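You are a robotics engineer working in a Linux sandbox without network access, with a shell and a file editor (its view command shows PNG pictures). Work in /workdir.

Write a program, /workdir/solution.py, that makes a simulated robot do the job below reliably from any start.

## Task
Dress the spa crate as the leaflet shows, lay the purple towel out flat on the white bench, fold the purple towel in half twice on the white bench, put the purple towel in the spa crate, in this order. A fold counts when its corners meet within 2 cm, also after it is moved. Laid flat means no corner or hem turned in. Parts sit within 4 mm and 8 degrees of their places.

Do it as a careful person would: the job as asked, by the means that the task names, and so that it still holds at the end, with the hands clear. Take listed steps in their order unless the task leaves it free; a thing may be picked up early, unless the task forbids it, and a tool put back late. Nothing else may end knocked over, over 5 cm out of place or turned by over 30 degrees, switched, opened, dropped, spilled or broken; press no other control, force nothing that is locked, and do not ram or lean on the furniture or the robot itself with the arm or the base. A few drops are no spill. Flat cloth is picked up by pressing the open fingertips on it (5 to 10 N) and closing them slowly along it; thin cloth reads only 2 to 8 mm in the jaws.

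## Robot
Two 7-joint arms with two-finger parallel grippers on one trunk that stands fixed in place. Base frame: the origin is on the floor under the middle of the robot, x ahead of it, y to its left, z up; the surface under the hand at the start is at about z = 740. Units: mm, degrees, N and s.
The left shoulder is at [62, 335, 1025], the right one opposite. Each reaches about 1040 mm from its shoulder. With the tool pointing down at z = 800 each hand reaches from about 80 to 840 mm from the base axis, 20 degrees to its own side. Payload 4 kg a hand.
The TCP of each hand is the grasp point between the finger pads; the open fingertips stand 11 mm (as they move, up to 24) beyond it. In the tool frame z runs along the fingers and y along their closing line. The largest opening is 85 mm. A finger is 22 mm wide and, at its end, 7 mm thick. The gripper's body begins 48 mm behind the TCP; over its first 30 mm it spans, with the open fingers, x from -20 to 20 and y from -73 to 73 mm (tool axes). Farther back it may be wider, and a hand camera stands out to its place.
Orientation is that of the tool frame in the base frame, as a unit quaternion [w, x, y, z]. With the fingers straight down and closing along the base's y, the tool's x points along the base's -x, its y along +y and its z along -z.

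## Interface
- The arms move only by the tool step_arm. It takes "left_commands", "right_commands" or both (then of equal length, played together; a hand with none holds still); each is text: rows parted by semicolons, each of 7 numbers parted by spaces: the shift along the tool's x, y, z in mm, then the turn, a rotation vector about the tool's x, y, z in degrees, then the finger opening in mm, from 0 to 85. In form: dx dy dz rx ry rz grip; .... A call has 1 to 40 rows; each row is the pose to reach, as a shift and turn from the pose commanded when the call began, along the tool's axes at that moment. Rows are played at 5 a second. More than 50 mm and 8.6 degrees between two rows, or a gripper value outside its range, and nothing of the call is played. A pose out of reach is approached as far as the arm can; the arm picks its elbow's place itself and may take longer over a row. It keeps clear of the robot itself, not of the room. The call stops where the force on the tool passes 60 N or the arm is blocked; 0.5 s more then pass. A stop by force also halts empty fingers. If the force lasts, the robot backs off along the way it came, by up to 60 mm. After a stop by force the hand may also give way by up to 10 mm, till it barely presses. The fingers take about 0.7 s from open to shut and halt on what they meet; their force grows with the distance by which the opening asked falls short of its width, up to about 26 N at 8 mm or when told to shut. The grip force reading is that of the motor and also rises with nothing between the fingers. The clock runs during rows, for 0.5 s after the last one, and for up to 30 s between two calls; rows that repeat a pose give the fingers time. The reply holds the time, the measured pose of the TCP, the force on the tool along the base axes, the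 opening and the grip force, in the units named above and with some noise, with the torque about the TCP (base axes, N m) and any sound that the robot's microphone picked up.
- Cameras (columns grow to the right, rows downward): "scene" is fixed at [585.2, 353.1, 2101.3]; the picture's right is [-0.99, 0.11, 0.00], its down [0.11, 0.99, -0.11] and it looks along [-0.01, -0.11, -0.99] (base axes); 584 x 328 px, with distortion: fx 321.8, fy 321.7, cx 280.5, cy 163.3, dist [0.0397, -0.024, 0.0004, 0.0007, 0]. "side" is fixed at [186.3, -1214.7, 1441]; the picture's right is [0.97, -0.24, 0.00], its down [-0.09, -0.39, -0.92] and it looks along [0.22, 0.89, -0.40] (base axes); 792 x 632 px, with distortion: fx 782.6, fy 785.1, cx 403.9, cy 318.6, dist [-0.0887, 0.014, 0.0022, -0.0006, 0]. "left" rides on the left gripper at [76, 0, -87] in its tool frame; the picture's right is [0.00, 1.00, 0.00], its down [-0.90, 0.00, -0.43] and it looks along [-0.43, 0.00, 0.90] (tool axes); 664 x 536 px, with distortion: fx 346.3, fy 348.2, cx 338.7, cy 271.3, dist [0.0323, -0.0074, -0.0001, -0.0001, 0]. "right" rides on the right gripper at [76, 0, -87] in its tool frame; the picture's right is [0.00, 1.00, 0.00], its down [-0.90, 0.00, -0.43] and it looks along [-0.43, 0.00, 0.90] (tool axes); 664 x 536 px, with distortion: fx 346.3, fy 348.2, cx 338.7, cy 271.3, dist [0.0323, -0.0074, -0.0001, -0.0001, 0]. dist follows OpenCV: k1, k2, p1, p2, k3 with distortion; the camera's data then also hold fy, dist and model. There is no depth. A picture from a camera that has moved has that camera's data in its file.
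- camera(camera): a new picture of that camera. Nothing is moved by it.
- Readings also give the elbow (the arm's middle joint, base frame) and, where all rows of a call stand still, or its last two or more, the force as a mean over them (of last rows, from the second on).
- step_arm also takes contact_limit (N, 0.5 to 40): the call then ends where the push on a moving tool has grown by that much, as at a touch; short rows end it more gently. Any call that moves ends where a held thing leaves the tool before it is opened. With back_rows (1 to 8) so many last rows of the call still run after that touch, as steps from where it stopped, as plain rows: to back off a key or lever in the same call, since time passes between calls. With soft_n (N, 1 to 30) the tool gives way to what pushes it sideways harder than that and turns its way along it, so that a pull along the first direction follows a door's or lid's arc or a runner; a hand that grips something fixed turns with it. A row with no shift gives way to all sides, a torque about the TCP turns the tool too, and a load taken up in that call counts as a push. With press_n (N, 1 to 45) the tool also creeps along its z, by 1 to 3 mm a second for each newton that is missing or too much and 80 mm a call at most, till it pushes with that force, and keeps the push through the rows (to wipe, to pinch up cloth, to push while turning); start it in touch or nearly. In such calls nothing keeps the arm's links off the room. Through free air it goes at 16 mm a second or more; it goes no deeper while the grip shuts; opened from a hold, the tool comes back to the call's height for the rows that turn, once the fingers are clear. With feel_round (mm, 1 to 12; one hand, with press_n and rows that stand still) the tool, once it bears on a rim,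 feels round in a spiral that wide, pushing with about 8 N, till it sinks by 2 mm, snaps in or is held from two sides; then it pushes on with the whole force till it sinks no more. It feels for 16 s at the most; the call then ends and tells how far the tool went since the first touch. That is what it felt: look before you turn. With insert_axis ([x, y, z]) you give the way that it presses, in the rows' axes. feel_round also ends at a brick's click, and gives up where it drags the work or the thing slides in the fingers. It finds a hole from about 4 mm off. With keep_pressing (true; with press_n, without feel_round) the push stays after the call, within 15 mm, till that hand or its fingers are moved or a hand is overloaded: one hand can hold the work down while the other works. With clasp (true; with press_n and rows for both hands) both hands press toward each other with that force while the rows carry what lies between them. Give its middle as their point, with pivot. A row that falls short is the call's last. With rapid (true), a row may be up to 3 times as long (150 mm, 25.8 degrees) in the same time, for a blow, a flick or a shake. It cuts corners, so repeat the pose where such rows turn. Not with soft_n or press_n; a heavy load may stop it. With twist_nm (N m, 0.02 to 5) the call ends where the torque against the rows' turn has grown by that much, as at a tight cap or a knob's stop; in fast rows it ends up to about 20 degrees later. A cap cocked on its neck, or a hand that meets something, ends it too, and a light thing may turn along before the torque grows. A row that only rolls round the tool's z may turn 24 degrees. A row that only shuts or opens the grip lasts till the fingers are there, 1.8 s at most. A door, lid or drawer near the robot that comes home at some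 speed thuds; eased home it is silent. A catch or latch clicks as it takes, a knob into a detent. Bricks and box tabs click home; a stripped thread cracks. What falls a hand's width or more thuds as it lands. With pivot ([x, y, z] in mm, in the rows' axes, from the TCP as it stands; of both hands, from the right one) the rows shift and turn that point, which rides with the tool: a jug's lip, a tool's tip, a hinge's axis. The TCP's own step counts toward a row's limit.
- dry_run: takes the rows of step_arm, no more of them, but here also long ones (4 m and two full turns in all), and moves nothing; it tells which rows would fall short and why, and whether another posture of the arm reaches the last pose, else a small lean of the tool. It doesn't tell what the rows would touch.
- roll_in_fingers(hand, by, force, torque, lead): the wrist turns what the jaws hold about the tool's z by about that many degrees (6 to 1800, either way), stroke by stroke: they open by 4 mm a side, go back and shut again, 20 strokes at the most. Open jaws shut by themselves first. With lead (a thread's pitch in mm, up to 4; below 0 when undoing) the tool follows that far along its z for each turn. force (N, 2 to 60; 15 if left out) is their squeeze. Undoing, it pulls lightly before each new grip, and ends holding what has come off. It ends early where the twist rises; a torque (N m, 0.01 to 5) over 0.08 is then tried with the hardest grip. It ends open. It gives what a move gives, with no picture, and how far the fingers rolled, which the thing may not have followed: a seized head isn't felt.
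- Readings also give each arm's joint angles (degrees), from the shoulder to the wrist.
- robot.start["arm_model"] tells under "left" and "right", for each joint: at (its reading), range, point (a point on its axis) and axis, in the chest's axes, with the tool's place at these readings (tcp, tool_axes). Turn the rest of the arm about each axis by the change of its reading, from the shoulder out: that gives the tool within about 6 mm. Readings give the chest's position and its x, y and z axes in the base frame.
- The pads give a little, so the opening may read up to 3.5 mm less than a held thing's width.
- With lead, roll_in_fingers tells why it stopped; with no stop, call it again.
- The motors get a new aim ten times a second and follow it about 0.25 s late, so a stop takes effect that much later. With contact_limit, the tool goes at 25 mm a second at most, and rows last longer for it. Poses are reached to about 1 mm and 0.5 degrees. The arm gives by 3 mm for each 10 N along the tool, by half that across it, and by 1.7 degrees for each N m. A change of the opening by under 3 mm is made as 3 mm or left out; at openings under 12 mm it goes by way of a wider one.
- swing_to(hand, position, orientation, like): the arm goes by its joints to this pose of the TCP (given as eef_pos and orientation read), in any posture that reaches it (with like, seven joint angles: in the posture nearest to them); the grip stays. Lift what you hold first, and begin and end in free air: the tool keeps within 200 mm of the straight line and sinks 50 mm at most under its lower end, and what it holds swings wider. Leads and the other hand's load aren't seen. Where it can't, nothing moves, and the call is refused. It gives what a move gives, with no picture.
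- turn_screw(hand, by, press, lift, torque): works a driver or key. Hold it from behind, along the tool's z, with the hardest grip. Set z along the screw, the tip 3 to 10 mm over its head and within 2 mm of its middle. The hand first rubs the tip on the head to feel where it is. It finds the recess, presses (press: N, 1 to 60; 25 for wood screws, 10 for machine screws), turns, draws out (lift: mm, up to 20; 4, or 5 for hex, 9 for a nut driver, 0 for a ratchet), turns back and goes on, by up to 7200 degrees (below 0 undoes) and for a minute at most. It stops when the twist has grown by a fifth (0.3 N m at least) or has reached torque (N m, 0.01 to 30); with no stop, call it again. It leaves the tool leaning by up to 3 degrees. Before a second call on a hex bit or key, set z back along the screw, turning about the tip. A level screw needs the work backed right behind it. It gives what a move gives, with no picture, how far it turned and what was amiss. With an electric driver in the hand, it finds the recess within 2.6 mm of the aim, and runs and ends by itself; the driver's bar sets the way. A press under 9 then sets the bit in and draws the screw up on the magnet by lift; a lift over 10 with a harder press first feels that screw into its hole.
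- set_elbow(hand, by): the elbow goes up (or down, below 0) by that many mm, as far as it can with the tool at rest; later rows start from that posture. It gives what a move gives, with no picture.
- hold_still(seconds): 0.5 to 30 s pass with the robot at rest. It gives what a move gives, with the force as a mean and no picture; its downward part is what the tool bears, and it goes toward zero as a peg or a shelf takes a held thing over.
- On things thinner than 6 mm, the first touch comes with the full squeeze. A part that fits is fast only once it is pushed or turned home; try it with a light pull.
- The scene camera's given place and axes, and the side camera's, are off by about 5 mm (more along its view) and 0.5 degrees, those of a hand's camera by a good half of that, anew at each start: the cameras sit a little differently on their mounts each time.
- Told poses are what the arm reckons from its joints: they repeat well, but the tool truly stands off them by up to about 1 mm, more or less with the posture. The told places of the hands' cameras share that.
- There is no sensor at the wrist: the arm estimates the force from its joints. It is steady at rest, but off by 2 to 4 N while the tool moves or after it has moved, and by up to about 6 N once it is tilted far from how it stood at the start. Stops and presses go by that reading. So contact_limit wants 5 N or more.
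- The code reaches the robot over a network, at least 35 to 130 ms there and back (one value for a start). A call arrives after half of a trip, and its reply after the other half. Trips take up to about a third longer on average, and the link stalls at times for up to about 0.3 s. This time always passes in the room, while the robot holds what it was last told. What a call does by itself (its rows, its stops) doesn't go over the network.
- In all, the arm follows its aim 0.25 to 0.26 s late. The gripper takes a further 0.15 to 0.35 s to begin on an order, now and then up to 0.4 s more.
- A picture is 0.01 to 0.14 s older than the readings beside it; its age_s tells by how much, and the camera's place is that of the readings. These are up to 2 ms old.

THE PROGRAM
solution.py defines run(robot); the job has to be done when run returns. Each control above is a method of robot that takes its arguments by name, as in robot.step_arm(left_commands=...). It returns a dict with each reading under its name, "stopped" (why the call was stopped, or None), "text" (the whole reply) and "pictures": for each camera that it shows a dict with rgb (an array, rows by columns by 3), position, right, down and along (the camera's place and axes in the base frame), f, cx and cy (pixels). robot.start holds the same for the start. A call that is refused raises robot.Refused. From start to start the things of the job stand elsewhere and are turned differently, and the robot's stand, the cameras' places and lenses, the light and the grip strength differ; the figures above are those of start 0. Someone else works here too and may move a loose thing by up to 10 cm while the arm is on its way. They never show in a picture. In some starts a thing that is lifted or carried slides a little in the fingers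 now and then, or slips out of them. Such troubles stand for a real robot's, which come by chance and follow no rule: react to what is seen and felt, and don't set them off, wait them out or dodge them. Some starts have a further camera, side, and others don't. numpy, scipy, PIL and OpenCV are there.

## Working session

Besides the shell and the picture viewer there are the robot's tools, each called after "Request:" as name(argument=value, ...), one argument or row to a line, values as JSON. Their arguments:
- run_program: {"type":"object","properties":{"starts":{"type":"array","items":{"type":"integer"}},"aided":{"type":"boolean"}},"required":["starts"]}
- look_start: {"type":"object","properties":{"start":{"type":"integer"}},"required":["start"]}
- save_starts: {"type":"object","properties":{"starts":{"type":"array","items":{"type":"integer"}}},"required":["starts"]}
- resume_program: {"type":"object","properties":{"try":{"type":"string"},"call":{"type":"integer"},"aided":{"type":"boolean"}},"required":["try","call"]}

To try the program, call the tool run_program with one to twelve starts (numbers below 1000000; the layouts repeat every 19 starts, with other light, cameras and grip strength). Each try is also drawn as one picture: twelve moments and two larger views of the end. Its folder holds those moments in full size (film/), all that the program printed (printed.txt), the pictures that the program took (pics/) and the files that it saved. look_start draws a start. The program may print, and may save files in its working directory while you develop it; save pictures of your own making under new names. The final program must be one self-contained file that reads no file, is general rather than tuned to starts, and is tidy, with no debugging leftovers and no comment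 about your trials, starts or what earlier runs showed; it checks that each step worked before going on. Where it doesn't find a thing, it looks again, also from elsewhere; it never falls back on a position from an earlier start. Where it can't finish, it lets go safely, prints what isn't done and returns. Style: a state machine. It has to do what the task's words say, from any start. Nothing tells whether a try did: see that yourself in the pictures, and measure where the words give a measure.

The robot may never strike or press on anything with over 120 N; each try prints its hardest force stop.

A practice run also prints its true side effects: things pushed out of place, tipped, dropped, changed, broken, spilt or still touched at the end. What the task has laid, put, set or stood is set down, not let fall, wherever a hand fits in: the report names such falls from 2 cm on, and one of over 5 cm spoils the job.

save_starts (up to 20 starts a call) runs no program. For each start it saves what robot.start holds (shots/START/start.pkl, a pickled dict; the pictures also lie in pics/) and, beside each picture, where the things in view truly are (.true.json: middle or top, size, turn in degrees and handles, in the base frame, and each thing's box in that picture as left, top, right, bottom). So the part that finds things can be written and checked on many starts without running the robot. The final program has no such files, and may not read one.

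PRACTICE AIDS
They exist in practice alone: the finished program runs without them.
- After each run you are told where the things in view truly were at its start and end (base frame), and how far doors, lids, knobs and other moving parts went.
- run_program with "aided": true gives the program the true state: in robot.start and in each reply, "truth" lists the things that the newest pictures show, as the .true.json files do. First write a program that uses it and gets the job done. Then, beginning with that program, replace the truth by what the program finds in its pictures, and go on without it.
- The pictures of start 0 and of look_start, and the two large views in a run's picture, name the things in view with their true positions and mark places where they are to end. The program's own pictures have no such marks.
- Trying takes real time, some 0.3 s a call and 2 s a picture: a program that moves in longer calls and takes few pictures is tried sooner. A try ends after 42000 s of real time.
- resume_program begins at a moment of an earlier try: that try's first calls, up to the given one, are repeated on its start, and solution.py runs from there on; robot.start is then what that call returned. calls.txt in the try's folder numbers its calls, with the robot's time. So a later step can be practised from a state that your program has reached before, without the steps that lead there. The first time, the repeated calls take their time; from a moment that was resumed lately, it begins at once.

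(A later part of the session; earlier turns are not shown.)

```bash
cd /workdir && cat src/e_towel.py && cat src/x_dbg.py
```

```text
# ---------------------------------------------------------------- the towel as it shows

LONG, SHORT = 418.0, 273.0
DIAGONAL = np.hypot(LONG, SHORT)
CLOTH_Z = BENCH_Z + 3
BITE, INSET = 37.0, 24.0


@dataclass
class Tip:
    """A corner of an outline: its place, the ways in which the outline leaves it, and how much of its point is missing."""
    place: np.ndarray
    arms: np.ndarray
    blunt: float

    @property
    def angle(self):
        return angle_between(*self.arms)

    @property
    def inward(self):
        return unit(self.arms.sum(0))

    @property
    def flaw(self):
        """Below 1 for the clean right angle of a corner that lies flat."""
        return max(abs(self.angle - 90) / 20, self.blunt / 7)

    def arm(self, way):
        return self.arms[np.argmax(self.arms @ way)]


class Outline:
    """What all the views agree on of the towel's outline at a height."""

    def __init__(self, views, z=CLOTH_Z):
        self.views, self.area, self.tips, self.whole = views, 0.0, [], False
        coarse = Grid((150, -450), (1000, 820), 5.0)
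        mask, _ = self.draw(coarse, views, z)
        if mask.sum() < 20:
            return
        grid = Grid(coarse.xy[mask].min(0) - 20, coarse.xy[mask].max(0) + 20, 1.0)
        mask, seen = self.draw(grid, views, z)
        self.grid, self.depth = grid, ndimage.distance_transform_edt(mask) - ndimage.distance_transform_edt(~mask)
        rim = max(cv2.findContours(mask.astype(np.uint8), cv2.RETR_EXTERNAL, cv2.CHAIN_APPROX_NONE)[0], key=len)[:, 0, ::-1]
        length = np.cumsum(norm(rim - np.roll(rim, 1, 0)))
        marks = np.arange(0.0, length[-1])
        cut = np.interp(marks, length, ndimage.binary_dilation(~seen, iterations=4)[tuple(rim.T)]) > 0
        rim = grid.place(np.stack([np.interp(marks, length, column) for column in rim.T], -1))
        self.rim = np.column_stack([rim, np.full(len(rim), BENCH_Z)])
        self.area, self.middle, self.whole = float(mask.sum()), at(grid.xy[mask].mean(0), BENCH_Z), cut.mean() < 0.004
        self.seen_rim, self.unseen = self.rim[~cut], self.middle if self.whole else self.rim[cut].mean(0)
        ahead, behind = (np.roll(self.rim, k, 0) - self.rim for k in (-28, 28))
        angle = angle_between(ahead, behind)
        angle[sample(mask, grid.index(self.rim + (ahead + behind) / 4)[:, ::-1]) < 0.5] = 180
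        sharpest = (angle < 135) & (angle == ndimage.minimum_filter1d(angle, 45, mode="wrap"))
        sharpest &= ~ndimage.maximum_filter1d(cut, 50, mode="wrap")
        self.tips = [self.tip_at(k) for k in np.flatnonzero(sharpest & ~np.roll(sharpest, 1))]

    @staticmethod
    def draw(grid, views, z):
        shown = np.array([grid.draw(view, ~view.hidden, z) > 0.9 for view in views])
        purple = np.array([grid.draw(view, view.mask("purple"), z) > 0.5 for view in views])
        return largest(ndimage.binary_opening((purple | ~shown).all(0) & shown.any(0))), shown.any(0)

    def tip_at(self, index):
        middles, arms = [], []
        for side in (1, -1):
            points = self.rim[(index + side * np.arange(7, 40)) % len(self.rim)]
            way = np.linalg.svd(points - points.mean(0))[2][0]
            middles.append(points.mean(0))
            arms.append(way * np.sign(way @ (points[-1] - points[0])))
        along = np.linalg.lstsq(np.array([arms[0], -arms[1]]).T, middles[1] - middles[0], rcond=None)[0][0]
        point = middles[0] + along * arms[0]
        blunt = norm(self.rim - point).min()
        return Tip(point if blunt < 4 else self.rim[index], np.array(arms), blunt)

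    def mismatch(self, view, place):
        """The share of the surroundings of a place in which a later view shows otherwise."""
        grid = Grid(place[:2] - 45, place[:2] + 45, 2.0)
        depth = sample(self.depth, self.grid.index(grid.xy)[..., ::-1], -20)
        clear = (grid.draw(view, ~view.hidden, CLOTH_Z) > 0.9) & ((depth > 6) | (depth < -14))
        wrong = (grid.draw(view, view.mask("purple"), CLOTH_Z) > 0.5) != (depth > 0)
        return max(wrong[part].sum() / (part.sum() + 30) for part in (clear & (depth > 0), clear & (depth < 0)))

    def tip_near(self, place, within):
        tip = min(self.tips, key=lambda tip: norm((tip.place - place)[:2]), default=None)
        return tip if tip and norm((tip.place - place)[:2]) < within else None

    def square_corner(self, near, outs, within):
        """Where the two edges meet that face in the two ways `outs`, also if layers make the corner stepped; or None."""
        local = (self.seen_rim - near) @ np.transpose(outs) if self.area else np.zeros((0, 2))
        local = local[np.abs(local).max(1) < within + 40]
        if len(local) < 40:
            return None
        back = local[local.sum(1).argmax()] - local
        edges = [local[(np.abs(back[:, 1 - k] - 22) < 14) & (back[:, k] < 7), k] for k in (0, 1)]
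        if min(map(len, edges)) < 8:
            return None
        shift = np.array([np.percentile(edge, 65) for edge in edges])
        return at(near + shift @ outs, BENCH_Z) if norm(shift) < within else None

    @cached_property
    def box(self):
        """The smallest box round it: its frame, with y along the longer side and x away from the robot, and its size."""
        middle, size, angle = cv2.minAreaRect(self.rim[:, :2].astype(np.float32))
        return Pose(at(middle, BENCH_Z), turn(UP, wrap(angle + 90 * (size[0] > size[1]), 180))), np.sort(size)

    def corners(self):
        """The tips in the box's corners: near right, near left, far right, far left; None if one is missing."""
        frame, size = self.box
        tips = [self.tip_near(frame.apply(at(np.multiply(way, size) / 2, 0)), 60) for way in product((-1, 1), (-1, 1))]
        return tips if all(tips) else None

    def corner(self, ways):
        """The corner that lies in those ways (-1 or 1 each) along the box's x and y."""
        tip, outs = self.corners()[(ways[0] > 0) * 2 + (ways[1] > 0)], self.box[0].R.T[:2] * np.array(ways)[:, None]
        square = self.square_corner(tip.place, outs, 40)
        return tip.place if square is None else square

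    def is_flat(self):
        """Whether the whole towel shows, with four clean corners."""
        tips = self.corners()
        if not tips or self.area < 0.975 * LONG * SHORT or max(tip.flaw for tip in tips) > 1:
            return False
        sides = [(0, 1, LONG), (2, 3, LONG), (0, 2, SHORT), (1, 3, SHORT)]
        return all(norm(tips[i].place - tips[j].place) > 0.96 * length for i, j, length in sides)

    def is_folded(self, folds):
        """Whether it has the shape of the towel after so many folds."""
        size = self.box[1]
        return bool(self.corners()) and size[0] < 175 and (390 < size[1] < 450 if folds == 1 else 190 < size[1] < 260)

    def hem_hidden(self, start, end):
        """The share of the way between two tips along which no edge can be followed in the pictures."""
        way = unit(end - start)
        along, across = np.arange(25.0, norm(end - start) - 25, 2.5), np.arange(-44.0, 45)
        points = start + along[:, None, None] * way + across[:, None] * np.cross(UP, way) + 6 * UP
        strips = [sample(view.tones["light"], view.project(points)) for view in self.views]
        steps = np.max([np.abs(ndimage.gaussian_filter(strip, (1.5, 1), order=(0, 1))) for strip in strips], axis=0)
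        missed = ends = np.where(np.abs(across) < 16, 0, np.inf)
        for row in steps:
            missed = ndimage.minimum_filter1d(missed, 3) + (row < 0.025)
        return (missed + ends).min() / len(steps)

    def long_edge(self):
        """The two tips most likely to be the ends of a long hem that lies on top, and the doubt about them (below 2: little)."""
        best = (None, np.inf)
        for pair in combinations(self.tips, 2):
            way = pair[1].place - pair[0].place
            if not LONG - 70 < norm(way) < LONG + 30:
                continue
            ends = sorted(min(max(tip.flaw, angle_between(tip.arm(side * way), side * way) / 20), 2.2 + (tip.angle > 100))
                          for tip, side in zip(pair, (1, -1)))
            doubt = ends[0] + 0.4 * ends[1] + max(norm(way) - LONG - 6, (LONG - norm(way)) / 2.5, 0) / 12
            doubt += 6 * max(self.hem_hidden(pair[0].place, pair[1].place) - 0.05, 0)
            best = min(best, (pair, doubt), key=lambda option: option[1])
        return best


def layer_corners(view, near, outs, top_z, low_z):
    """From above a corner of folded cloth: where the top layer ends, and where all layers do; or None.

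    The top layer is the even area within the first sharp step in brightness."""
    steps = np.arange(-85.0, 55)
    pixels = view.project(at(near, top_z) + steps[:, None, None] * outs[0] + steps[:, None] * outs[1])
    light = sample(np.log(view.rgb.sum(-1) + 12.0), pixels)
    cloth = largest(ndimage.binary_opening(sample(view.mask("purple") & ~view.hidden, pixels) > 0.5))
    if cloth.sum() < 1500:
        return None
    slope = np.hypot(ndimage.gaussian_filter(light, (1, 1.6), (1, 0)), ndimage.gaussian_filter(light, (1.6, 1), (0, 1)))
    even = ndimage.binary_opening(cloth & (slope < max(0.03, 4 * np.median(slope[cloth]))), np.ones((5, 5)))
    top, every = np.argwhere(largest(even)), np.argwhere(cloth)
    if len(top) < 1000:
        return None
    tip = np.percentile(top[top.sum(1) > top.sum(1).max() - 9], 90, axis=0) + 2
    outer = np.array([every[every[:, 1 - k] > tip[1 - k] - 25, k].max() for k in (0, 1)])
    if outer.max() > len(steps) - 3:
        return None
    tip, outer = (at(near, top_z) + (place + steps[0]) @ outs for place in (tip, outer))
    return at(tip, BENCH_Z), at(view.on_plane(view.project(outer), low_z), BENCH_Z)


def hanging_tips(view, under):
    """The lines of sight to the points that hang down from a towel held over a place."""
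    mask = largest(ndimage.binary_opening(view.mask("purple")))
    if mask.sum() < 300:
        return []
    rim = max(cv2.findContours(mask.astype(np.uint8), cv2.RETR_EXTERNAL, cv2.CHAIN_APPROX_NONE)[0], key=len)[:, 0]
    lines, facing = view.rays(rim), unit(at(under - view.pose.p, 0))
    slope = ndimage.gaussian_filter1d(lines[:, 2] / np.maximum(lines @ facing, 0.05), 2, mode="wrap")
    tips = (slope == ndimage.minimum_filter1d(slope, 41, mode="wrap")) & (sample(ndimage.binary_dilation(view.hidden, iterations=2), rim) < 0.5)
    return lines[tips]


def lowest_point(views, under):
    """The lowest point of a hanging towel on which two views agree, or None."""
    eyes, points = [view.pose.p for view in views], []
    for lines in product(*[hanging_tips(view, under) for view in views]):
        across = [np.eye(3) - np.outer(line, line) for line in lines]
        point = np.linalg.lstsq(sum(across), sum(part @ eye for part, eye in zip(across, eyes)), rcond=None)[0]
        miss = 2 * norm(across[0] @ (point - eyes[0]))
        if miss < 15 and norm((point - under)[:2]) < 140 and under[2] - DIAGONAL - 25 < point[2] < under[2] - SHORT + 30:
            points.append((point[2] + 2 * miss, point))
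    return min(points, key=lambda option: option[0], default=(0, None))[1]


# ---------------------------------------------------------------- handling cloth

def finger_pose(point, axes, opening=0.0):
    """The tool's pose with the middle of the fingertips over the point and their lowest edge at its height."""
    drop = 11 * np.abs(axes[..., 2, 0]) + (opening / 2 + 5) * np.abs(axes[..., 2, 1])
    return Pose(point + drop[..., None] * UP - tip_reach(opening) * axes[..., 2], axes)


def cloth_axes(side, lean, swing):
    """As tool_axes; then the fingertips are swung along a level vector, by its length in degrees."""
    return from_rotvec(np.cross(swing, UP)) @ tool_axes(side, lean)


def comfort(arm, tools, opening, solids):
    """Zero for poses that the arm reaches with ease and with room to spare, else less."""
    room = clearance(tools, opening, solids)
    return 2 * np.minimum(arm.ease(tools) - 16, 0) + 1.5 * np.minimum(room - 14, 0) + 10 * np.minimum(room - 4, 0)


def carry_pose(arm, solids, point, side, swing=0 * UP, opening=0.0, like=None):
    """The pose that holds cloth at a point, leaning no more than reach and room ask for, and its merit."""
    lean, roll = np.array(list(product(np.arange(-30.0, 66, 5), np.arange(-30.0, 31, 5)))).T
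    axes = cloth_axes(side, lean, swing + roll[:, None] * heading(side + 90))
    tools = finger_pose(point, axes)
    merit = comfort(arm, tools, opening, solids) - 0.12 * np.abs(lean) - 0.2 * np.abs(roll)
    if like:
        merit -= 0.1 * angle_between(axes[..., 2], like.R[:, 2])
    return tools[merit.argmax()], merit.max()


@dataclass
class Pinch:
    """One finger presses on the spot; the other comes in along the bench and turns the cloth's edge up against it.

    On a stack of layers the hand rolls as it shuts, up to `roll`, so that the pressing finger stays at the height `rest`."""
    spot: np.ndarray
    outward: np.ndarray
    opening: float
    side: float
    rest: float
    roll: float
    lean: float = 0.0
    merit: float = 0.0

    def tool(self, opening):
        roll = min(np.arcsin(min(self.rest / (opening + 5), 1)), np.radians(self.roll))
        axes = cloth_axes(self.side, self.lean, -np.degrees(roll) * self.outward)
        return finger_pose(self.spot + self.outward * np.cos(roll) * opening / 2, axes, opening)


PINCH_LEANS = np.arange(-25.0, 51, 5)


def plan_pinch(arm, solids, spot, outward, opening, rest=0.0, turns=(0,), later=()):
    """The best pinch, given the places (point, outward way) to which it will be carried."""
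    options = []
    for twist, flank in product(turns, (90, -90)):
        way = turn(UP, twist) @ outward
        side = bearing(way) + flank
        carried = sum(carry_pose(arm, solids, point, bearing(onward) + flank)[1] for point, onward in later)
        for roll in (28, 22, 16) if rest else (0,):
            pinch = Pinch(spot, way, opening, side, rest, roll, PINCH_LEANS)
            wide = pinch.tool(opening)
            stages = (wide, opening), (wide.moved(75 * UP), opening), (pinch.tool(14), 14)
            merit = np.min([comfort(arm, tools, width, solids) for tools, width in stages], axis=0)
            wrist = arm.solve(wide)[0][:, 6]
            merit += 0.5 * carried - 0.25 * np.abs(PINCH_LEANS) - 0.3 * abs(twist) - 0.02 * np.abs(wrist) - 0.3 * (28 - roll) * bool(rest)
            for _, onward in later:
                merit -= np.maximum(np.abs(wrist - arm.sign[6] * wrap(bearing(onward) - bearing(way))) - 155, 0)
            options.append(replace(pinch, lean=PINCH_LEANS[merit.argmax()], merit=merit.max()))
    return max(options, key=lambda pinch: pinch.merit)


@dataclass
class Ply:
    """The upper half of a fold, as it is lifted by its corner and laid down again.

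    Heights are over the bench: of the half under it, of the fingertips as they pinch and as they let go.
    `hold` and `lands` say how far from the fingertips the corner lies before and after, across and along its hem."""
    base: float
    pinch: float
    lay: float
    rest: float
    hold: tuple
    lands: tuple
    reads: tuple


PLIES = {1: Ply(6, 8, 6, 0, (BITE, INSET), (29, 21), (1.5, 5.6)), 2: Ply(12, 14, 15, 3, (52, 45), (41, 39), (5.6, 9.5))}


@dataclass
class Meeting:
    """Corners that are to meet: the ways out of them, across and along the upper hem; the lower corner; the upper one's aim from it."""
    outs: np.ndarray
    under: np.ndarray
    aim: tuple = (0, 0)
    top: np.ndarray = None
    miss: np.ndarray = None
    tries: int = 0
    higher: float = 0.0


def lay_path(depth):
    """How far behind their last place and how high the hands pass as they trail a hanging cloth out on the bench."""
    return np.array([(depth + 95, depth + 25), (depth + 25, depth - 15), (depth - 35, depth - 50), (45, 32), (0, 4)])


def plan_lay(arms, scene, corners):
    """Where to lay a cloth down, so that it lies free and the hands get at its corners.

    Gives a frame with its y along the held line, toward the left hand, and its x into the cloth.
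    The corners are given in that frame: near right, far right, far left, near left."""
    depth, along = np.vstack([np.linspace(a, b, 5)[:-1] for a, b in zip(corners, np.roll(corners, -1, 0))]).T
    path, things = lay_path(depth.max()), scene.things()
    shape = np.vstack([np.stack([back + np.maximum(depth - height, 0), along, np.maximum(height - depth, 0)], -1)
                       for back, height in path[[1, 2, 4]]])
    x, y, yaw = np.array(list(product(np.arange(235.0, 520, 14), np.arange(430.0, 660, 7), np.arange(-63.0, 31, 7)))).T
    frames = Pose(np.stack([x, y, np.full(len(x), BENCH_Z)], -1), turn(UP, yaw))
    lying = frames.apply(shape[shape[:, 2] < 10])
    margin = np.minimum(lying[..., 0] - 220, 780 - lying[..., 1]).min(1)
    frames, margin = frames[margin > 0], margin[margin > 0]
    hands = frames.apply([(path[0, 0], side * along.max(), path[0, 1] + up) for side in (-1, 1) for up in (0, 100)])
    room = np.min([np.minimum(solid.distance(frames.apply(shape)).min(1) - 12, solid.distance(hands).min(1) - 60)
                   for solid in things], axis=0)
    reach = norm((hands[:, 0] - arms["right"].shoulder)[:, :2])
    merit = sum(np.minimum(3 * gap, 0.3 * np.minimum(gap, 40) + 25) for gap in (room, margin))
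    close = norm((frames.apply([(-30, along.max() - 25, 0)])[:, 0] - arms["left"].shoulder)[:, :2])
    merit -= 0.15 * np.maximum(reach - 900, 0) + 0.25 * np.abs(frames.yaw) + 0.3 * np.maximum(390 - close, 0)
    best = np.argsort(-merit)[:300]
    frames, merit = frames[best], merit[best]
    for hand, corner, flanks in (("right", corners[0], [90]), ("right", corners[1], [90]), ("left", corners[3], [90, -90])):
        spots = frames.apply([at(corner + 30 * unit(corners.mean(0) - corner), 0)])
        tools = [finger_pose(spots, tool_axes(frames.yaw[:, None] + flank, PINCH_LEANS), 38) for flank in flanks]
        merit += np.max([comfort(arms[hand], tool, 38, [*SURROUNDINGS, *things]) - 0.25 * np.abs(PINCH_LEANS) for tool in tools], axis=(0, 2))
    return frames[merit.argmax()]


import time as _time, json as _json, traceback as _tb
_LOG = open('log.txt', 'a')
np.set_printoptions(suppress=True, linewidth=200, precision=1)
def log(*a, **k):
    print(*a, file=_LOG, flush=True)
T0 = _time.time()
KNOWN = {}; LOOKS = []; CALLS = [0]
NAMES = {'jar': 'bath salts jar', 'bottle': 'citrus lotion bottle', 'candle': 'red votive candle', 'soap': 'guest soap', 'bow': 'yellow clip bow'}
def body(t):
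    x = heading(t['yaw']); a = np.radians(t['tilt'])
    z = np.cos(a) * UP + np.sin(a) * heading(t['yaw'] - 90)
    return Pose(t['centre'], np.stack([x, np.cross(z, x), z], -1))
class Spy:
    def __init__(self, robot):
        self._r = robot; self.start = robot.start; self.Refused = robot.Refused; self.learn(robot.start); self.t = 0
    def learn(self, r):
        for t in r.get('truth', []):
            if 'centre' in t: KNOWN[t['name']] = t
    def __getattr__(self, name):
        def call(**k):
            CALLS[0] += 1
            try: r = getattr(self._r, name)(**k)
            except self.Refused as e: log('    REFUSED', name, str(e)[:150]); raise
            self.learn(r); self.t = r.get('time', self.t); text = r.get('text', '')
            flags = [w for w in ('out of reach', 'leant', 'left the tool', 'heard') if w in text]
            if (r.get('stopped') or flags) and name != 'set_elbow':
                hands = [h for h in HANDS if h + '_commands' in k or k.get('hand') == h]
                log('    #%d %s' % (CALLS[0], name), (r.get('stopped') or '').replace('stopped in ', '').replace('the force on the tool changed', 'touch')[:42], flags, [l for l in text.split('\n') if 'heard' in l or 'leant' in l][:1], *[(h[0], r[h + '_eef_pos'], r[h + '_force'], r[h + '_opening']) for h in hands])
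            if 'left_elbow' in r and norm(np.array(r['left_elbow']) - (-221, 418, 1436)) < 240: log('    elbow #%d' % CALLS[0], r['left_elbow'], r['left_eef_pos'])
            if name == 'swing_to' and self.t > 14: log('    #%d' % CALLS[0], name, k.get('hand'))
            return r
        return call
_look = Rig.look
def look(self, camera):
    v = _look(self, camera); v.n = CALLS[0]
    m = self.mount.get(camera, Pose())
    LOOKS.append(dict(n=v.n, camera=camera, opening=v.opening, mount=[m.p.tolist(), m.R.tolist()], truth=dict(KNOWN)))
    _json.dump(LOOKS, open('looks.json', 'w'))
    return v
Rig.look = look
def err(part, pose):
    t = KNOWN.get(NAMES[part.name])
    if not t or pose is None: return 'none' if pose is None else str(pose.p)
    B = body(t); return 'err %s dz %.0f dx %.0f' % (pose.p - B.p, angle_between(pose.R[:, 2], B.R[:, 2]), 0 if part.round else angle_between(pose.R[:, 0], B.R[:, 0]))
_follow = follow_part
def follow_part(part, view, pose, *a, **k):
    r = _follow(part, view, pose, *a, **k)
    log('    follow #%d' % view.n, part.name, 'from', err(part, pose), '->', err(part, r)); return r
_pose_part = pose_part
def pose_part(part, patches):
    r = _pose_part(part, patches); t = KNOWN.get(NAMES[part.name])
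    bad = t and (norm(r[0].p - t['centre']) > 4 or angle_between(r[0].R[:, 2], body(t).R[:, 2]) > 8)
    if bad and r[1] and len(patches) > 1 or part is getattr(JOB[0], 'part', None): log('    pose', [p.view.n for p in patches], part.name, err(part, r[0]), r[1], 'BAD' if bad else '')
    return r
_fit_crate = fit_crate
def fit_crate(views, crate, calibrate=False, covers=None):
    r = _fit_crate(views, crate, calibrate, covers); t = KNOWN.get('spa crate')
    if len(views) == 3 or (not calibrate and (r[2] < 0.75 * r[3] or r[2] < 70 or t and norm(r[0].p[:2] - t['centre'][:2]) > 2)):
        log('    crate', [v.n for v in views], 'err', (r[0].p - t['centre'])[:2] if t else r[0].p, 'share %d/%d' % r[2:], *(['mount', r[1].p] if calibrate else []))
    return r
JOB = [None]
def drive(job, state, limit=520):
    JOB[0] = job
    try:
        while state and job.rig.robot.t < limit:
            extra = ''
            if state.__name__ == 'take':
                t = job.transfer; a = job.scene.loose[job.part] @ t.grasp
                extra = '%s merit %.0f seat %s lean %.0f open %.0f hold %s %s' % (t.hand, t.merit, t.to_seat, angle_between(a.R[:, 2], -UP), t.take_opening, t.grasp.p, '' if t.to_seat else t.goal.p)
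            if state.__name__ not in ('choose_part', 'plan', 'study', 'let_down', 'hold_up', 'measure_fold'):
                log('%s #%d t=%.0f real=%.0f' % (state.__name__, CALLS[0], job.rig.robot.t, _time.time() - T0), getattr(getattr(job, 'part', None), 'name', ''), extra)
            try: state = state()
            except Lost:
                log('  LOST at', [l.strip().split(', ', 1)[1] for l in _tb.format_exc().splitlines() if 'File' in l][1:], [job.rig.opening(h) for h in HANDS]); state = job.let_down
    except Exception:
        log(''.join(_tb.format_exc().splitlines(True)[-6:]))
def dress_report():
    c = KNOWN.get('spa crate')
    if not c: return
    C = Pose(at(c['centre'], 740), turn(UP, c['yaw']))
    for p in PARTS:
        t = KNOWN.get(NAMES[p.name])
        if t: d = (C @ p.seat()).inv() @ body(t); log('RESULT', p.name, d.p, 'tilt', t['tilt'], '' if p.round else 'yaw %.0f' % wrap(d.yaw, 360 if p is BOW else 180))

import os as _os
import re as _re
_m = _re.search(r'(\d+)_start(\d+)', _os.getcwd()); RUN, START = (int(_m.group(1)), int(_m.group(2))) if _m else (0, 1)
def tcorners():
    t = KNOWN.get('purple towel'); return np.array(t['own_corners']) if t else np.zeros((4, 3))
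def tw():
    t = KNOWN.get('purple towel')
    return 'T %s open %.2f top %.0f' % (' '.join('%d,%d,%d' % (c[0], c[1], c[2] - 740) for c in t['own_corners']), t['lies_open'], t['top_z'] - 740) if t else ''
def gaps():
    k = tcorners(); return 'gaps ' + ' '.join('%d%d:%.0f' % (i, j, norm((k[i] - k[j])[:2])) for i, j in combinations(range(4), 2) if norm(k[i] - k[j]) < 90)
LAYERS = [0, 1, 2, 3]
def pack_frame(o):
    F = o.box[0]; q = F.inv().apply(tcorners()).mean(0)
    return F.R[:, 0] * np.sign(q[0]), F.R[:, 1] * (np.sign(q[1]) if abs(q[1]) > 40 else 1)
def offsets(o):
    k = tcorners()[LAYERS]; x, y = pack_frame(o); f = lambda d, s=1: '%+.0f,%+.0f' % (d @ x, s * d @ y)
    if norm(k[0] - k[3]) > 200: return 'STRIP far %s near %s z %s' % (f(k[1] - k[0]), f(k[2] - k[3], -1), k[:, 2] - 740)
    return 'PACK %.0f  %s z %s' % (max(norm((a - b)[:2]) for a in k for b in k), ' '.join(f(c - k[0]) for c in k[1:]), k[:, 2] - 740)
def which(p):
    k = tcorners(); d = norm((k - p)[:, :2] if p[2] < 760 else k - p); return 'c%d@%.0f' % (d.argmin(), d.min())
_see = TowelHands.see_towel
def see_towel(self):
    o = _see(self); pair, d = o.long_edge()
    if not self.folds and o.is_flat(): LAYERS[:] = [norm(tcorners() - o.corners()[i].place).argmin() for i in (3, 1, 0, 2)]
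    log('  see #%d a%.3f box %s' % (CALLS[0], o.area / LONG / SHORT, o.box[1].round()), *([offsets(o)] if self.folds else ['doubt %.1f' % d, [which(t.place) for t in pair or ()], tw()]))
    return o
TowelHands.see_towel = see_towel
_pinch = TowelHands.pinch
def pinch(self, pinches, **k):
    text = ['%s %s %s lean %.0f/%.0f m%.0f' % (h[0], p.spot[:2].round(), which(p.spot), p.lean, p.roll, p.merit) for h, p in pinches.items()]
    try: _pinch(self, pinches, **k)
    finally: log('  pinch #%d' % CALLS[0], text, [self.rig.opening(h) for h in pinches])
TowelHands.pinch = pinch
_mis = Outline.mismatch
def mismatch(self, view, place):
    m = _mis(self, view, place)
    if m > 0.1: log('    mismatch #%d %.2f' % (view.n, m))
    return m
Outline.mismatch = mismatch
_lowest = lowest_point
def lowest_point(views, top):
    r = _lowest(views, top); k = tcorners(); k = k[k[:, 2].argmin()]; log('    lowest #%d' % CALLS[0], k, 'err', None if r is None else (r - k).round()); return r
_release = TowelHands.release
def release(self, ways, *a, **k):
    log('  release #%d' % CALLS[0], [(h[0], self.held_point(h).round(), self.rig.opening(h), self.rig.force(h).round()) for h in ways]); _release(self, ways, *a, **k)
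TowelHands.release = release
_plan_lay = plan_lay
def plan_lay(*a):
    f = _plan_lay(*a); log('  lay at', f.p[:2], '%.0f' % f.yaw); return f
def towel_only(job):
    def start():
        job.survey(); sc = job.scene
        job.towel_place, sc.towel, sc.loose = sc.towel.pose.p, None, {}
        sc.seated = {p: p.seat() for p in PARTS}; job.check_job = None
        return job.study
    return start


def near_ids(job, m):
    k = tcorners()[LAYERS]
    return k if job.folds == 2 else k[[0, 1]] if norm(k[0] - m.under) < norm(k[3] - m.under) else k[[3, 2]]
def f2(v): return '%+.0f,%+.0f' % tuple(v)
_layers = Folder.see_layers
def see_layers(self, m, floor=0):
    r = _layers(self, m, floor); k = near_ids(self, m); low = (k[:self.folds] @ m.outs.T).max(0)
    log('    layers #%d f%d try%d' % (CALLS[0], self.folds, m.tries), 'TRUE', *[f2(m.outs @ (c - k[0])) for c in k[1:]], 'max %.0f' % max(norm((a - b)[:2]) for a in k for b in k), 'z', (k[:, 2] - 740).astype(int), 'undererr', f2(m.outs @ m.under - low),
        *(['NONE'] if r is None else ['toperr', f2(m.outs @ (m.top - k[-1])), 'proud', f2(r), 'true', f2((k @ m.outs.T).max(0) - m.outs @ k[-1])]))
    return r
Folder.see_layers = see_layers
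_under = Folder.see_under
def see_under(self, hand, m, z, within):
    r = _under(self, hand, m, z, within); k = tcorners(); k = k[(k[:, 2] < 762) & (norm((k - m.under)[:, :2]) < 60)]
    log('    under #%d' % CALLS[0], hand[0], r, *[f2(m.outs @ (m.under - c)) for c in k]); return r
Folder.see_under = see_under
```

```bash
cd /workdir && cat src/a_base.py src/f_rig.py
```

```text
from collections import Counter
from dataclasses import dataclass, replace
from functools import cached_property
from itertools import combinations, product

import cv2
import numpy as np
from scipy import ndimage
from scipy.spatial.transform import Rotation

HANDS = ("left", "right")
UP = np.array([0.0, 0.0, 1.0])
BENCH_Z = 740.0


# ---------------------------------------------------------------- geometry

def unit(v):
    v = np.asarray(v, float)
    return v / np.maximum(np.linalg.norm(v, axis=-1, keepdims=True), 1e-9)


def norm(v):
    return np.linalg.norm(v, axis=-1)


def turn(axis, degrees):
    return from_rotvec(unit(axis) * np.asarray(degrees, float)[..., None])


def rotvec(matrix):
    return np.degrees(Rotation.from_matrix(matrix).as_rotvec())


def from_rotvec(degrees):
    return Rotation.from_rotvec(np.radians(degrees)).as_matrix()


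def angle_between(a, b):
    return np.degrees(np.arccos(np.clip((unit(a) * unit(b)).sum(-1), -1, 1)))


def heading(degrees):
    a = np.radians(degrees)
    return np.stack([np.cos(a), np.sin(a), np.zeros_like(a)], -1)


def bearing(v):
    v = np.asarray(v, float)
    return np.degrees(np.arctan2(v[..., 1], v[..., 0]))


def wrap(degrees, period=360.0):
    return (degrees + period / 2) % period - period / 2


def at(xy, z):
    return np.array([xy[0], xy[1], z], float)


class Pose:
    """A place p and axes R; both may carry leading batch dimensions."""

    def __init__(self, p=(0, 0, 0), R=np.eye(3)):
        p, R = np.asarray(p, float), np.asarray(R, float)
        batch = np.broadcast_shapes(p.shape[:-1], R.shape[:-2])
        self.p, self.R = np.broadcast_to(p, batch + (3,)), np.broadcast_to(R, batch + (3, 3))

    def __matmul__(self, other):
        return Pose(self.p + (self.R @ other.p[..., None])[..., 0], self.R @ other.R)

    def __getitem__(self, index):
        return Pose(self.p[index], self.R[index])

    def inv(self):
        back = np.swapaxes(self.R, -1, -2)
        return Pose(-(back @ self.p[..., None])[..., 0], back)

    def apply(self, points):
        points = np.asarray(points, float)
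        if self.p.ndim == 1:
            return points @ self.R.T + self.p
        return points @ np.swapaxes(self.R, -1, -2) + self.p[..., None, :]

    def moved(self, shift):
        return Pose(self.p + shift, self.R)

    def backed(self, mm):
        return Pose(self.p - mm * self.R[..., 2], self.R)

    def at_height(self, z):
        return Pose(at(self.p, z), self.R)

    def nudged(self, change, axes=np.eye(3)):
        """Shifted and turned about its own place by six numbers (mm, degrees) along the given axes."""
        return Pose(self.p + change[..., :3] @ axes.T, from_rotvec(change[..., 3:6] @ axes.T) @ self.R)

    @property
    def yaw(self):
        return bearing(self.R[..., 0])

    @staticmethod
    def stack(poses):
        return Pose([x.p for x in poses], [x.R for x in poses])


def tool_axes(side, lean=0.0):
    """Fingers down, the camera on the side `side` (degrees), the fingertips swung that way by `lean`."""
    side, lean = np.broadcast_arrays(np.asarray(side, float), np.radians(lean))
    out, c, s = heading(side), np.cos(lean)[..., None], np.sin(lean)[..., None]
    x, z = c * out + s * UP, s * out - c * UP
    return np.stack([x, np.cross(z, x), z], -1)


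def box_corners(low, high):
    return np.array(list(product(*zip(low, high))), float)


def between(a, b, share):
    return Pose(a.p + (b.p - a.p) * share, a.R @ from_rotvec(rotvec(a.R.T @ b.R) * share))


# ---------------------------------------------------------------- the arms

class Arm:
    """Shoulder, elbow and wrist of one arm, for telling which poses it reaches with ease."""

    def __init__(self, model, chest):
        point, axis = np.array(model["point"]), np.array(model["axis"])
        self.shoulder = at(point[0], point[1][2]) + chest
        self.upper = norm(point[3] - point[1])
        self.lower = norm(point[5] - point[3])
        self.hand = norm(np.array(model["tcp"]) - point[5])
        self.low, self.high = np.array(model["range"]).T
        links = [UP, point[3] - point[1], point[5] - point[3], np.array(model["tcp"]) - point[5]]
        self.sign = np.ones(7)
        self.sign[::2] = [np.sign(a @ link) for a, link in zip(axis[::2], links)]

    def solve(self, pose, swivel=0.0):
        """Joint readings, the spare reach in mm, the elbow and the wrist."""
        wrist = pose.p - self.hand * pose.R[..., 2]
        span = wrist - self.shoulder
        length = norm(span)
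        spare = self.upper + self.lower - length
        length = np.clip(length, 150.0, self.upper + self.lower - 0.5)[..., None]
        along = unit(span)
        side = unit(np.cross(UP, along))
        rise = np.cross(along, side)
        s = np.radians(swivel)
        foot = (self.upper ** 2 - self.lower ** 2 + length ** 2) / (2 * length)
        bulge = np.cos(s) * rise + np.sin(s) * side
        upper = foot * along + np.sqrt(self.upper ** 2 - foot ** 2) * bulge
        hinge = np.cross(bulge, along)
        u, f, z = unit(upper), unit(length * along - upper), pose.R[..., 2]

        def angle(a, b, about):
            return np.degrees(np.arctan2((np.cross(a, b) * about).sum(-1), (a * b).sum(-1)))

        lift = unit(np.cross(UP, u) + 1e-3 * side)
        lift = lift * np.sign((lift * side).sum(-1, keepdims=True) + 1e-9)
        bend = unit(np.cross(f, z) + 1e-6 * hinge)
        q = np.stack([bearing(np.cross(lift, UP)), angle(UP, u, lift), angle(lift, hinge, u), angle(u, f, hinge),
                      angle(hinge, bend, f), angle(f, z, bend), angle(bend, -pose.R[..., 1], z)], -1)
        return q * self.sign, spare, self.shoulder + upper, wrist

    def ease(self, pose):
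        """How far (in degrees) the pose keeps the joints from their ends and the upper arm from leaning back."""
        q, spare, _, _ = self.solve(pose)
        room = np.minimum(q - self.low, self.high - q) - [0, 0, 0, 3, 15, 3, 15]
        return np.min([room.min(-1), np.abs(q[..., 5]) - 12, (spare - 12) / 2, q[..., 1] + 12], axis=0)


def tip_reach(opening):
    """How far the fingertips stand beyond the TCP."""
    return 24.2 - 57.15 + np.sqrt(57.15 ** 2 - (opening / 2 - 5.5) ** 2)


# ---------------------------------------------------------------- moving

PARKS = {"left": Pose((430, 540, 1100), tool_axes(10, 12)), "right": Pose((440, -370, 1100), tool_axes(15, 12))}


class Rig:
    """The robot's controls in terms of poses in the base frame."""

    def __init__(self, robot):
        self.robot = robot
        self.reading = dict(robot.start)
        chest = np.array(robot.start["chest position"], float)
        self.arms = {hand: Arm(robot.start["arm_model"][hand], chest) for hand in HANDS}
        self.grip = {hand: min(85.0, self.opening(hand)) for hand in HANDS}
        self.mount = {hand: Pose() for hand in HANDS}
        self.fell_short = False

    def pose(self, hand):
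        w, x, y, z = self.reading[hand + "_orientation"]
        return Pose(self.reading[hand + "_eef_pos"], Rotation.from_quat([x, y, z, w]).as_matrix())

    def opening(self, hand):
        return self.reading[hand + "_opening"]

    def force(self, hand):
        return np.array(self.reading[hand + "_force"], float)

    def joints(self, hand):
        return np.array(self.reading[hand + "_joint angles"], float)

    def swivel(self, hand):
        angles = np.arange(-120.0, 121.0, 3.0)
        elbows = [self.arms[hand].solve(self.pose(hand), angle)[2] for angle in angles]
        return angles[np.argmin(norm(np.array(elbows) - self.reading[hand + "_elbow"]))]

    def look(self, camera):
        picture = self.robot.camera(camera=camera)["pictures"][camera]
        if camera not in HANDS:
            return View(picture)
        return View(picture, self.mount[camera], self.pose(camera), self.opening(camera))

    def note(self, reply):
        self.reading.update(reply)
        return reply["stopped"]

    def play(self, rows, **options):
        """Plays {hand: [(pose, opening), ...]}; gives the reason of a stop, or None."""
        count = max(len(track) for track in rows.values())
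        origin = {hand: self.pose(hand) for hand in rows}
        for first in range(0, count, 40):
            commands = {}
            for hand, track in rows.items():
                track = (track + track[-1:] * count)[first:min(count, first + 40)]
                back = origin[hand].inv()
                steps = [(back @ pose, grip) for pose, grip in track]
                commands[hand + "_commands"] = "; ".join(
                    " ".join("%.2f" % v for v in (*step.p, *rotvec(step.R), grip)) for step, grip in steps)
                origin[hand], self.grip[hand] = track[-1]
            stopped = self.note(self.robot.step_arm(**commands, **options))
            self.fell_short = "out of reach" in self.reading["text"]
            if stopped or self.fell_short:
                return stopped or "out of reach"
        return None

    def track(self, hand, poses, grip=None, step=45.0, swing=8.0, start=None):
        """Rows that lead through the poses, each of at most `step` mm and `swing` degrees."""
        grip = self.grip[hand] if grip is None else grip
        rows, last = [], start or self.pose(hand)
        for pose in poses:
            count = int(np.ceil(max(norm(pose.p - last.p) / step, norm(rotvec(last.R.T @ pose.R)) / swing, 1e-6)))
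            rows += [(between(last, pose, k / count), grip) for k in range(1, count + 1)]
            last = pose
        return rows

    def move(self, hand, *poses, grip=None, step=45.0, swing=8.0, rest=0, **options):
        rows = self.track(hand, poses, grip, step, swing)
        return self.play({hand: rows + rows[-1:] * rest}, **options)

    def together(self, paths, step=25.0, **options):
        """Leads the hands through {hand: [pose, ...]}, so that they reach their poses at the same times."""
        rows, last = {hand: [] for hand in paths}, {hand: self.pose(hand) for hand in paths}
        for leg in zip(*paths.values()):
            count = max(len(self.track(hand, [pose], step=step, start=last[hand])) for hand, pose in zip(paths, leg))
            for hand, pose in zip(paths, leg):
                rows[hand] += [(between(last[hand], pose, k / count), self.grip[hand]) for k in range(1, count + 1)]
                last[hand] = pose
        return self.play(rows, **options)

    def shift(self, hand, by, **options):
        return self.move(hand, self.pose(hand).moved(by), **options)

    def set_grip(self, hand, grip, rows=1, **options):
        """Takes the fingers to an opening, evenly over so many rows."""
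        here = self.pose(hand)
        widths = np.linspace(min(85.0, self.opening(hand)), grip, rows + 1)[1:]
        return self.play({hand: [(here, max(0.0, width)) for width in widths]}, **options)

    def sweep(self, hand, start, goal, solids):
        """Poses from start to goal, by the roll and the detour that keep the joints free and the hand clear."""
        arm, axis = self.arms[hand], np.cross(start.R[:, 2], goal.R[:, 2])
        lean = unit(axis) * angle_between(start.R[:, 2], goal.R[:, 2])
        roll = rotvec((from_rotvec(lean) @ start.R).T @ goal.R)[2]
        middle = (start.p + goal.p) / 2
        outward = unit(at(middle - arm.shoulder, 0))
        inward = (at(arm.shoulder + 520 * outward, middle[2]) - middle) * 0.7
        upright = np.cross(unit(start.R[:, 2] + goal.R[:, 2]), unit(0.4 * outward - UP)) * 57
        options = []
        for whole, bulge, swing in product((roll, roll - 360 * np.sign(roll)), (0 * UP, inward), (0 * UP, upright)):
            count = int(np.ceil(max((norm(goal.p - start.p) + 2 * norm(bulge)) / 45,
                                    (np.hypot(norm(lean), whole) + 2 * norm(swing)) / 8, 1e-6)))
            share = np.linspace(0, 1, count + 1)[:, None]
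            arc = np.sin(np.pi * share)
            path = Pose(start.p + share * (goal.p - start.p) + arc * bulge,
                        from_rotvec(arc * swing) @ from_rotvec(share * lean) @ start.R @ from_rotvec(share * whole * UP))
            last = np.unwrap(arm.solve(path)[0][:, 6], period=360)
            last += 360 * np.round((self.joints(hand)[6] - last[0]) / 360)
            ease = np.minimum(arm.ease(path), 160 - np.abs(last))[count // 6:]
            room = clearance(path, self.grip[hand], solids)
            options.append((min(ease.min(), 14) + 3 * min(room.min(), 15) - 0.15 * count, path))
        path = max(options, key=lambda option: option[0])[1]
        return [path[k] for k in range(1, len(path.p))]

    def route(self, hand, goal, height, solids, grip=None, step=45.0):
        """Rows up to a height, across and down to the goal."""
        here = self.pose(hand)
        start, end = here.at_height(max(here.p[2], height)), goal.at_height(max(goal.p[2], height))
        poses = [start] * int(start.p[2] > here.p[2] + 1) + self.sweep(hand, start, end, solids)
        return self.track(hand, poses + [goal] * int(end.p[2] > goal.p[2] + 1), grip, step + 0.1, 8.1)

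    def swing(self, hand, goal):
        """Goes by the joints into the usual posture, elbow up; tells whether it did."""
        x, y, z, w = Rotation.from_matrix(goal.R).as_quat().tolist()
        try:
            return not self.note(self.robot.swing_to(hand=hand, position=goal.p.tolist(), orientation=[w, x, y, z],
                                                     like=self.arms[hand].solve(goal)[0].tolist()))
        except self.robot.Refused:
            return False

    def travel(self, goals, height, solids, grip=None, step=45.0):
        """Takes each hand to its goal over everything lower than the height; tells whether they got there."""
        for hand in goals:
            if abs(self.swivel(hand)) > 20 and self.pose(hand).p[2] > BENCH_Z + 90:
                self.note(self.robot.set_elbow(hand=hand, by=200))
        stopped = self.play({hand: self.route(hand, goal, height, solids, grip, step) for hand, goal in goals.items()})
        if self.fell_short:
            for hand, goal in goals.items():
                if not self.is_at(hand, goal):
                    self.move(hand, self.pose(hand).at_height(max(self.pose(hand).p[2], 1020)))
                    self.swing(hand, PARKS[hand])
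                    stopped = self.play({hand: self.route(hand, goal, height, solids, grip, step)})
        return (not stopped or self.fell_short) and all(self.is_at(hand, goal) for hand, goal in goals.items())

    def is_at(self, hand, goal):
        miss = goal.inv() @ self.pose(hand)
        return norm(miss.p) < 6 and norm(rotvec(miss.R)) < 3
```

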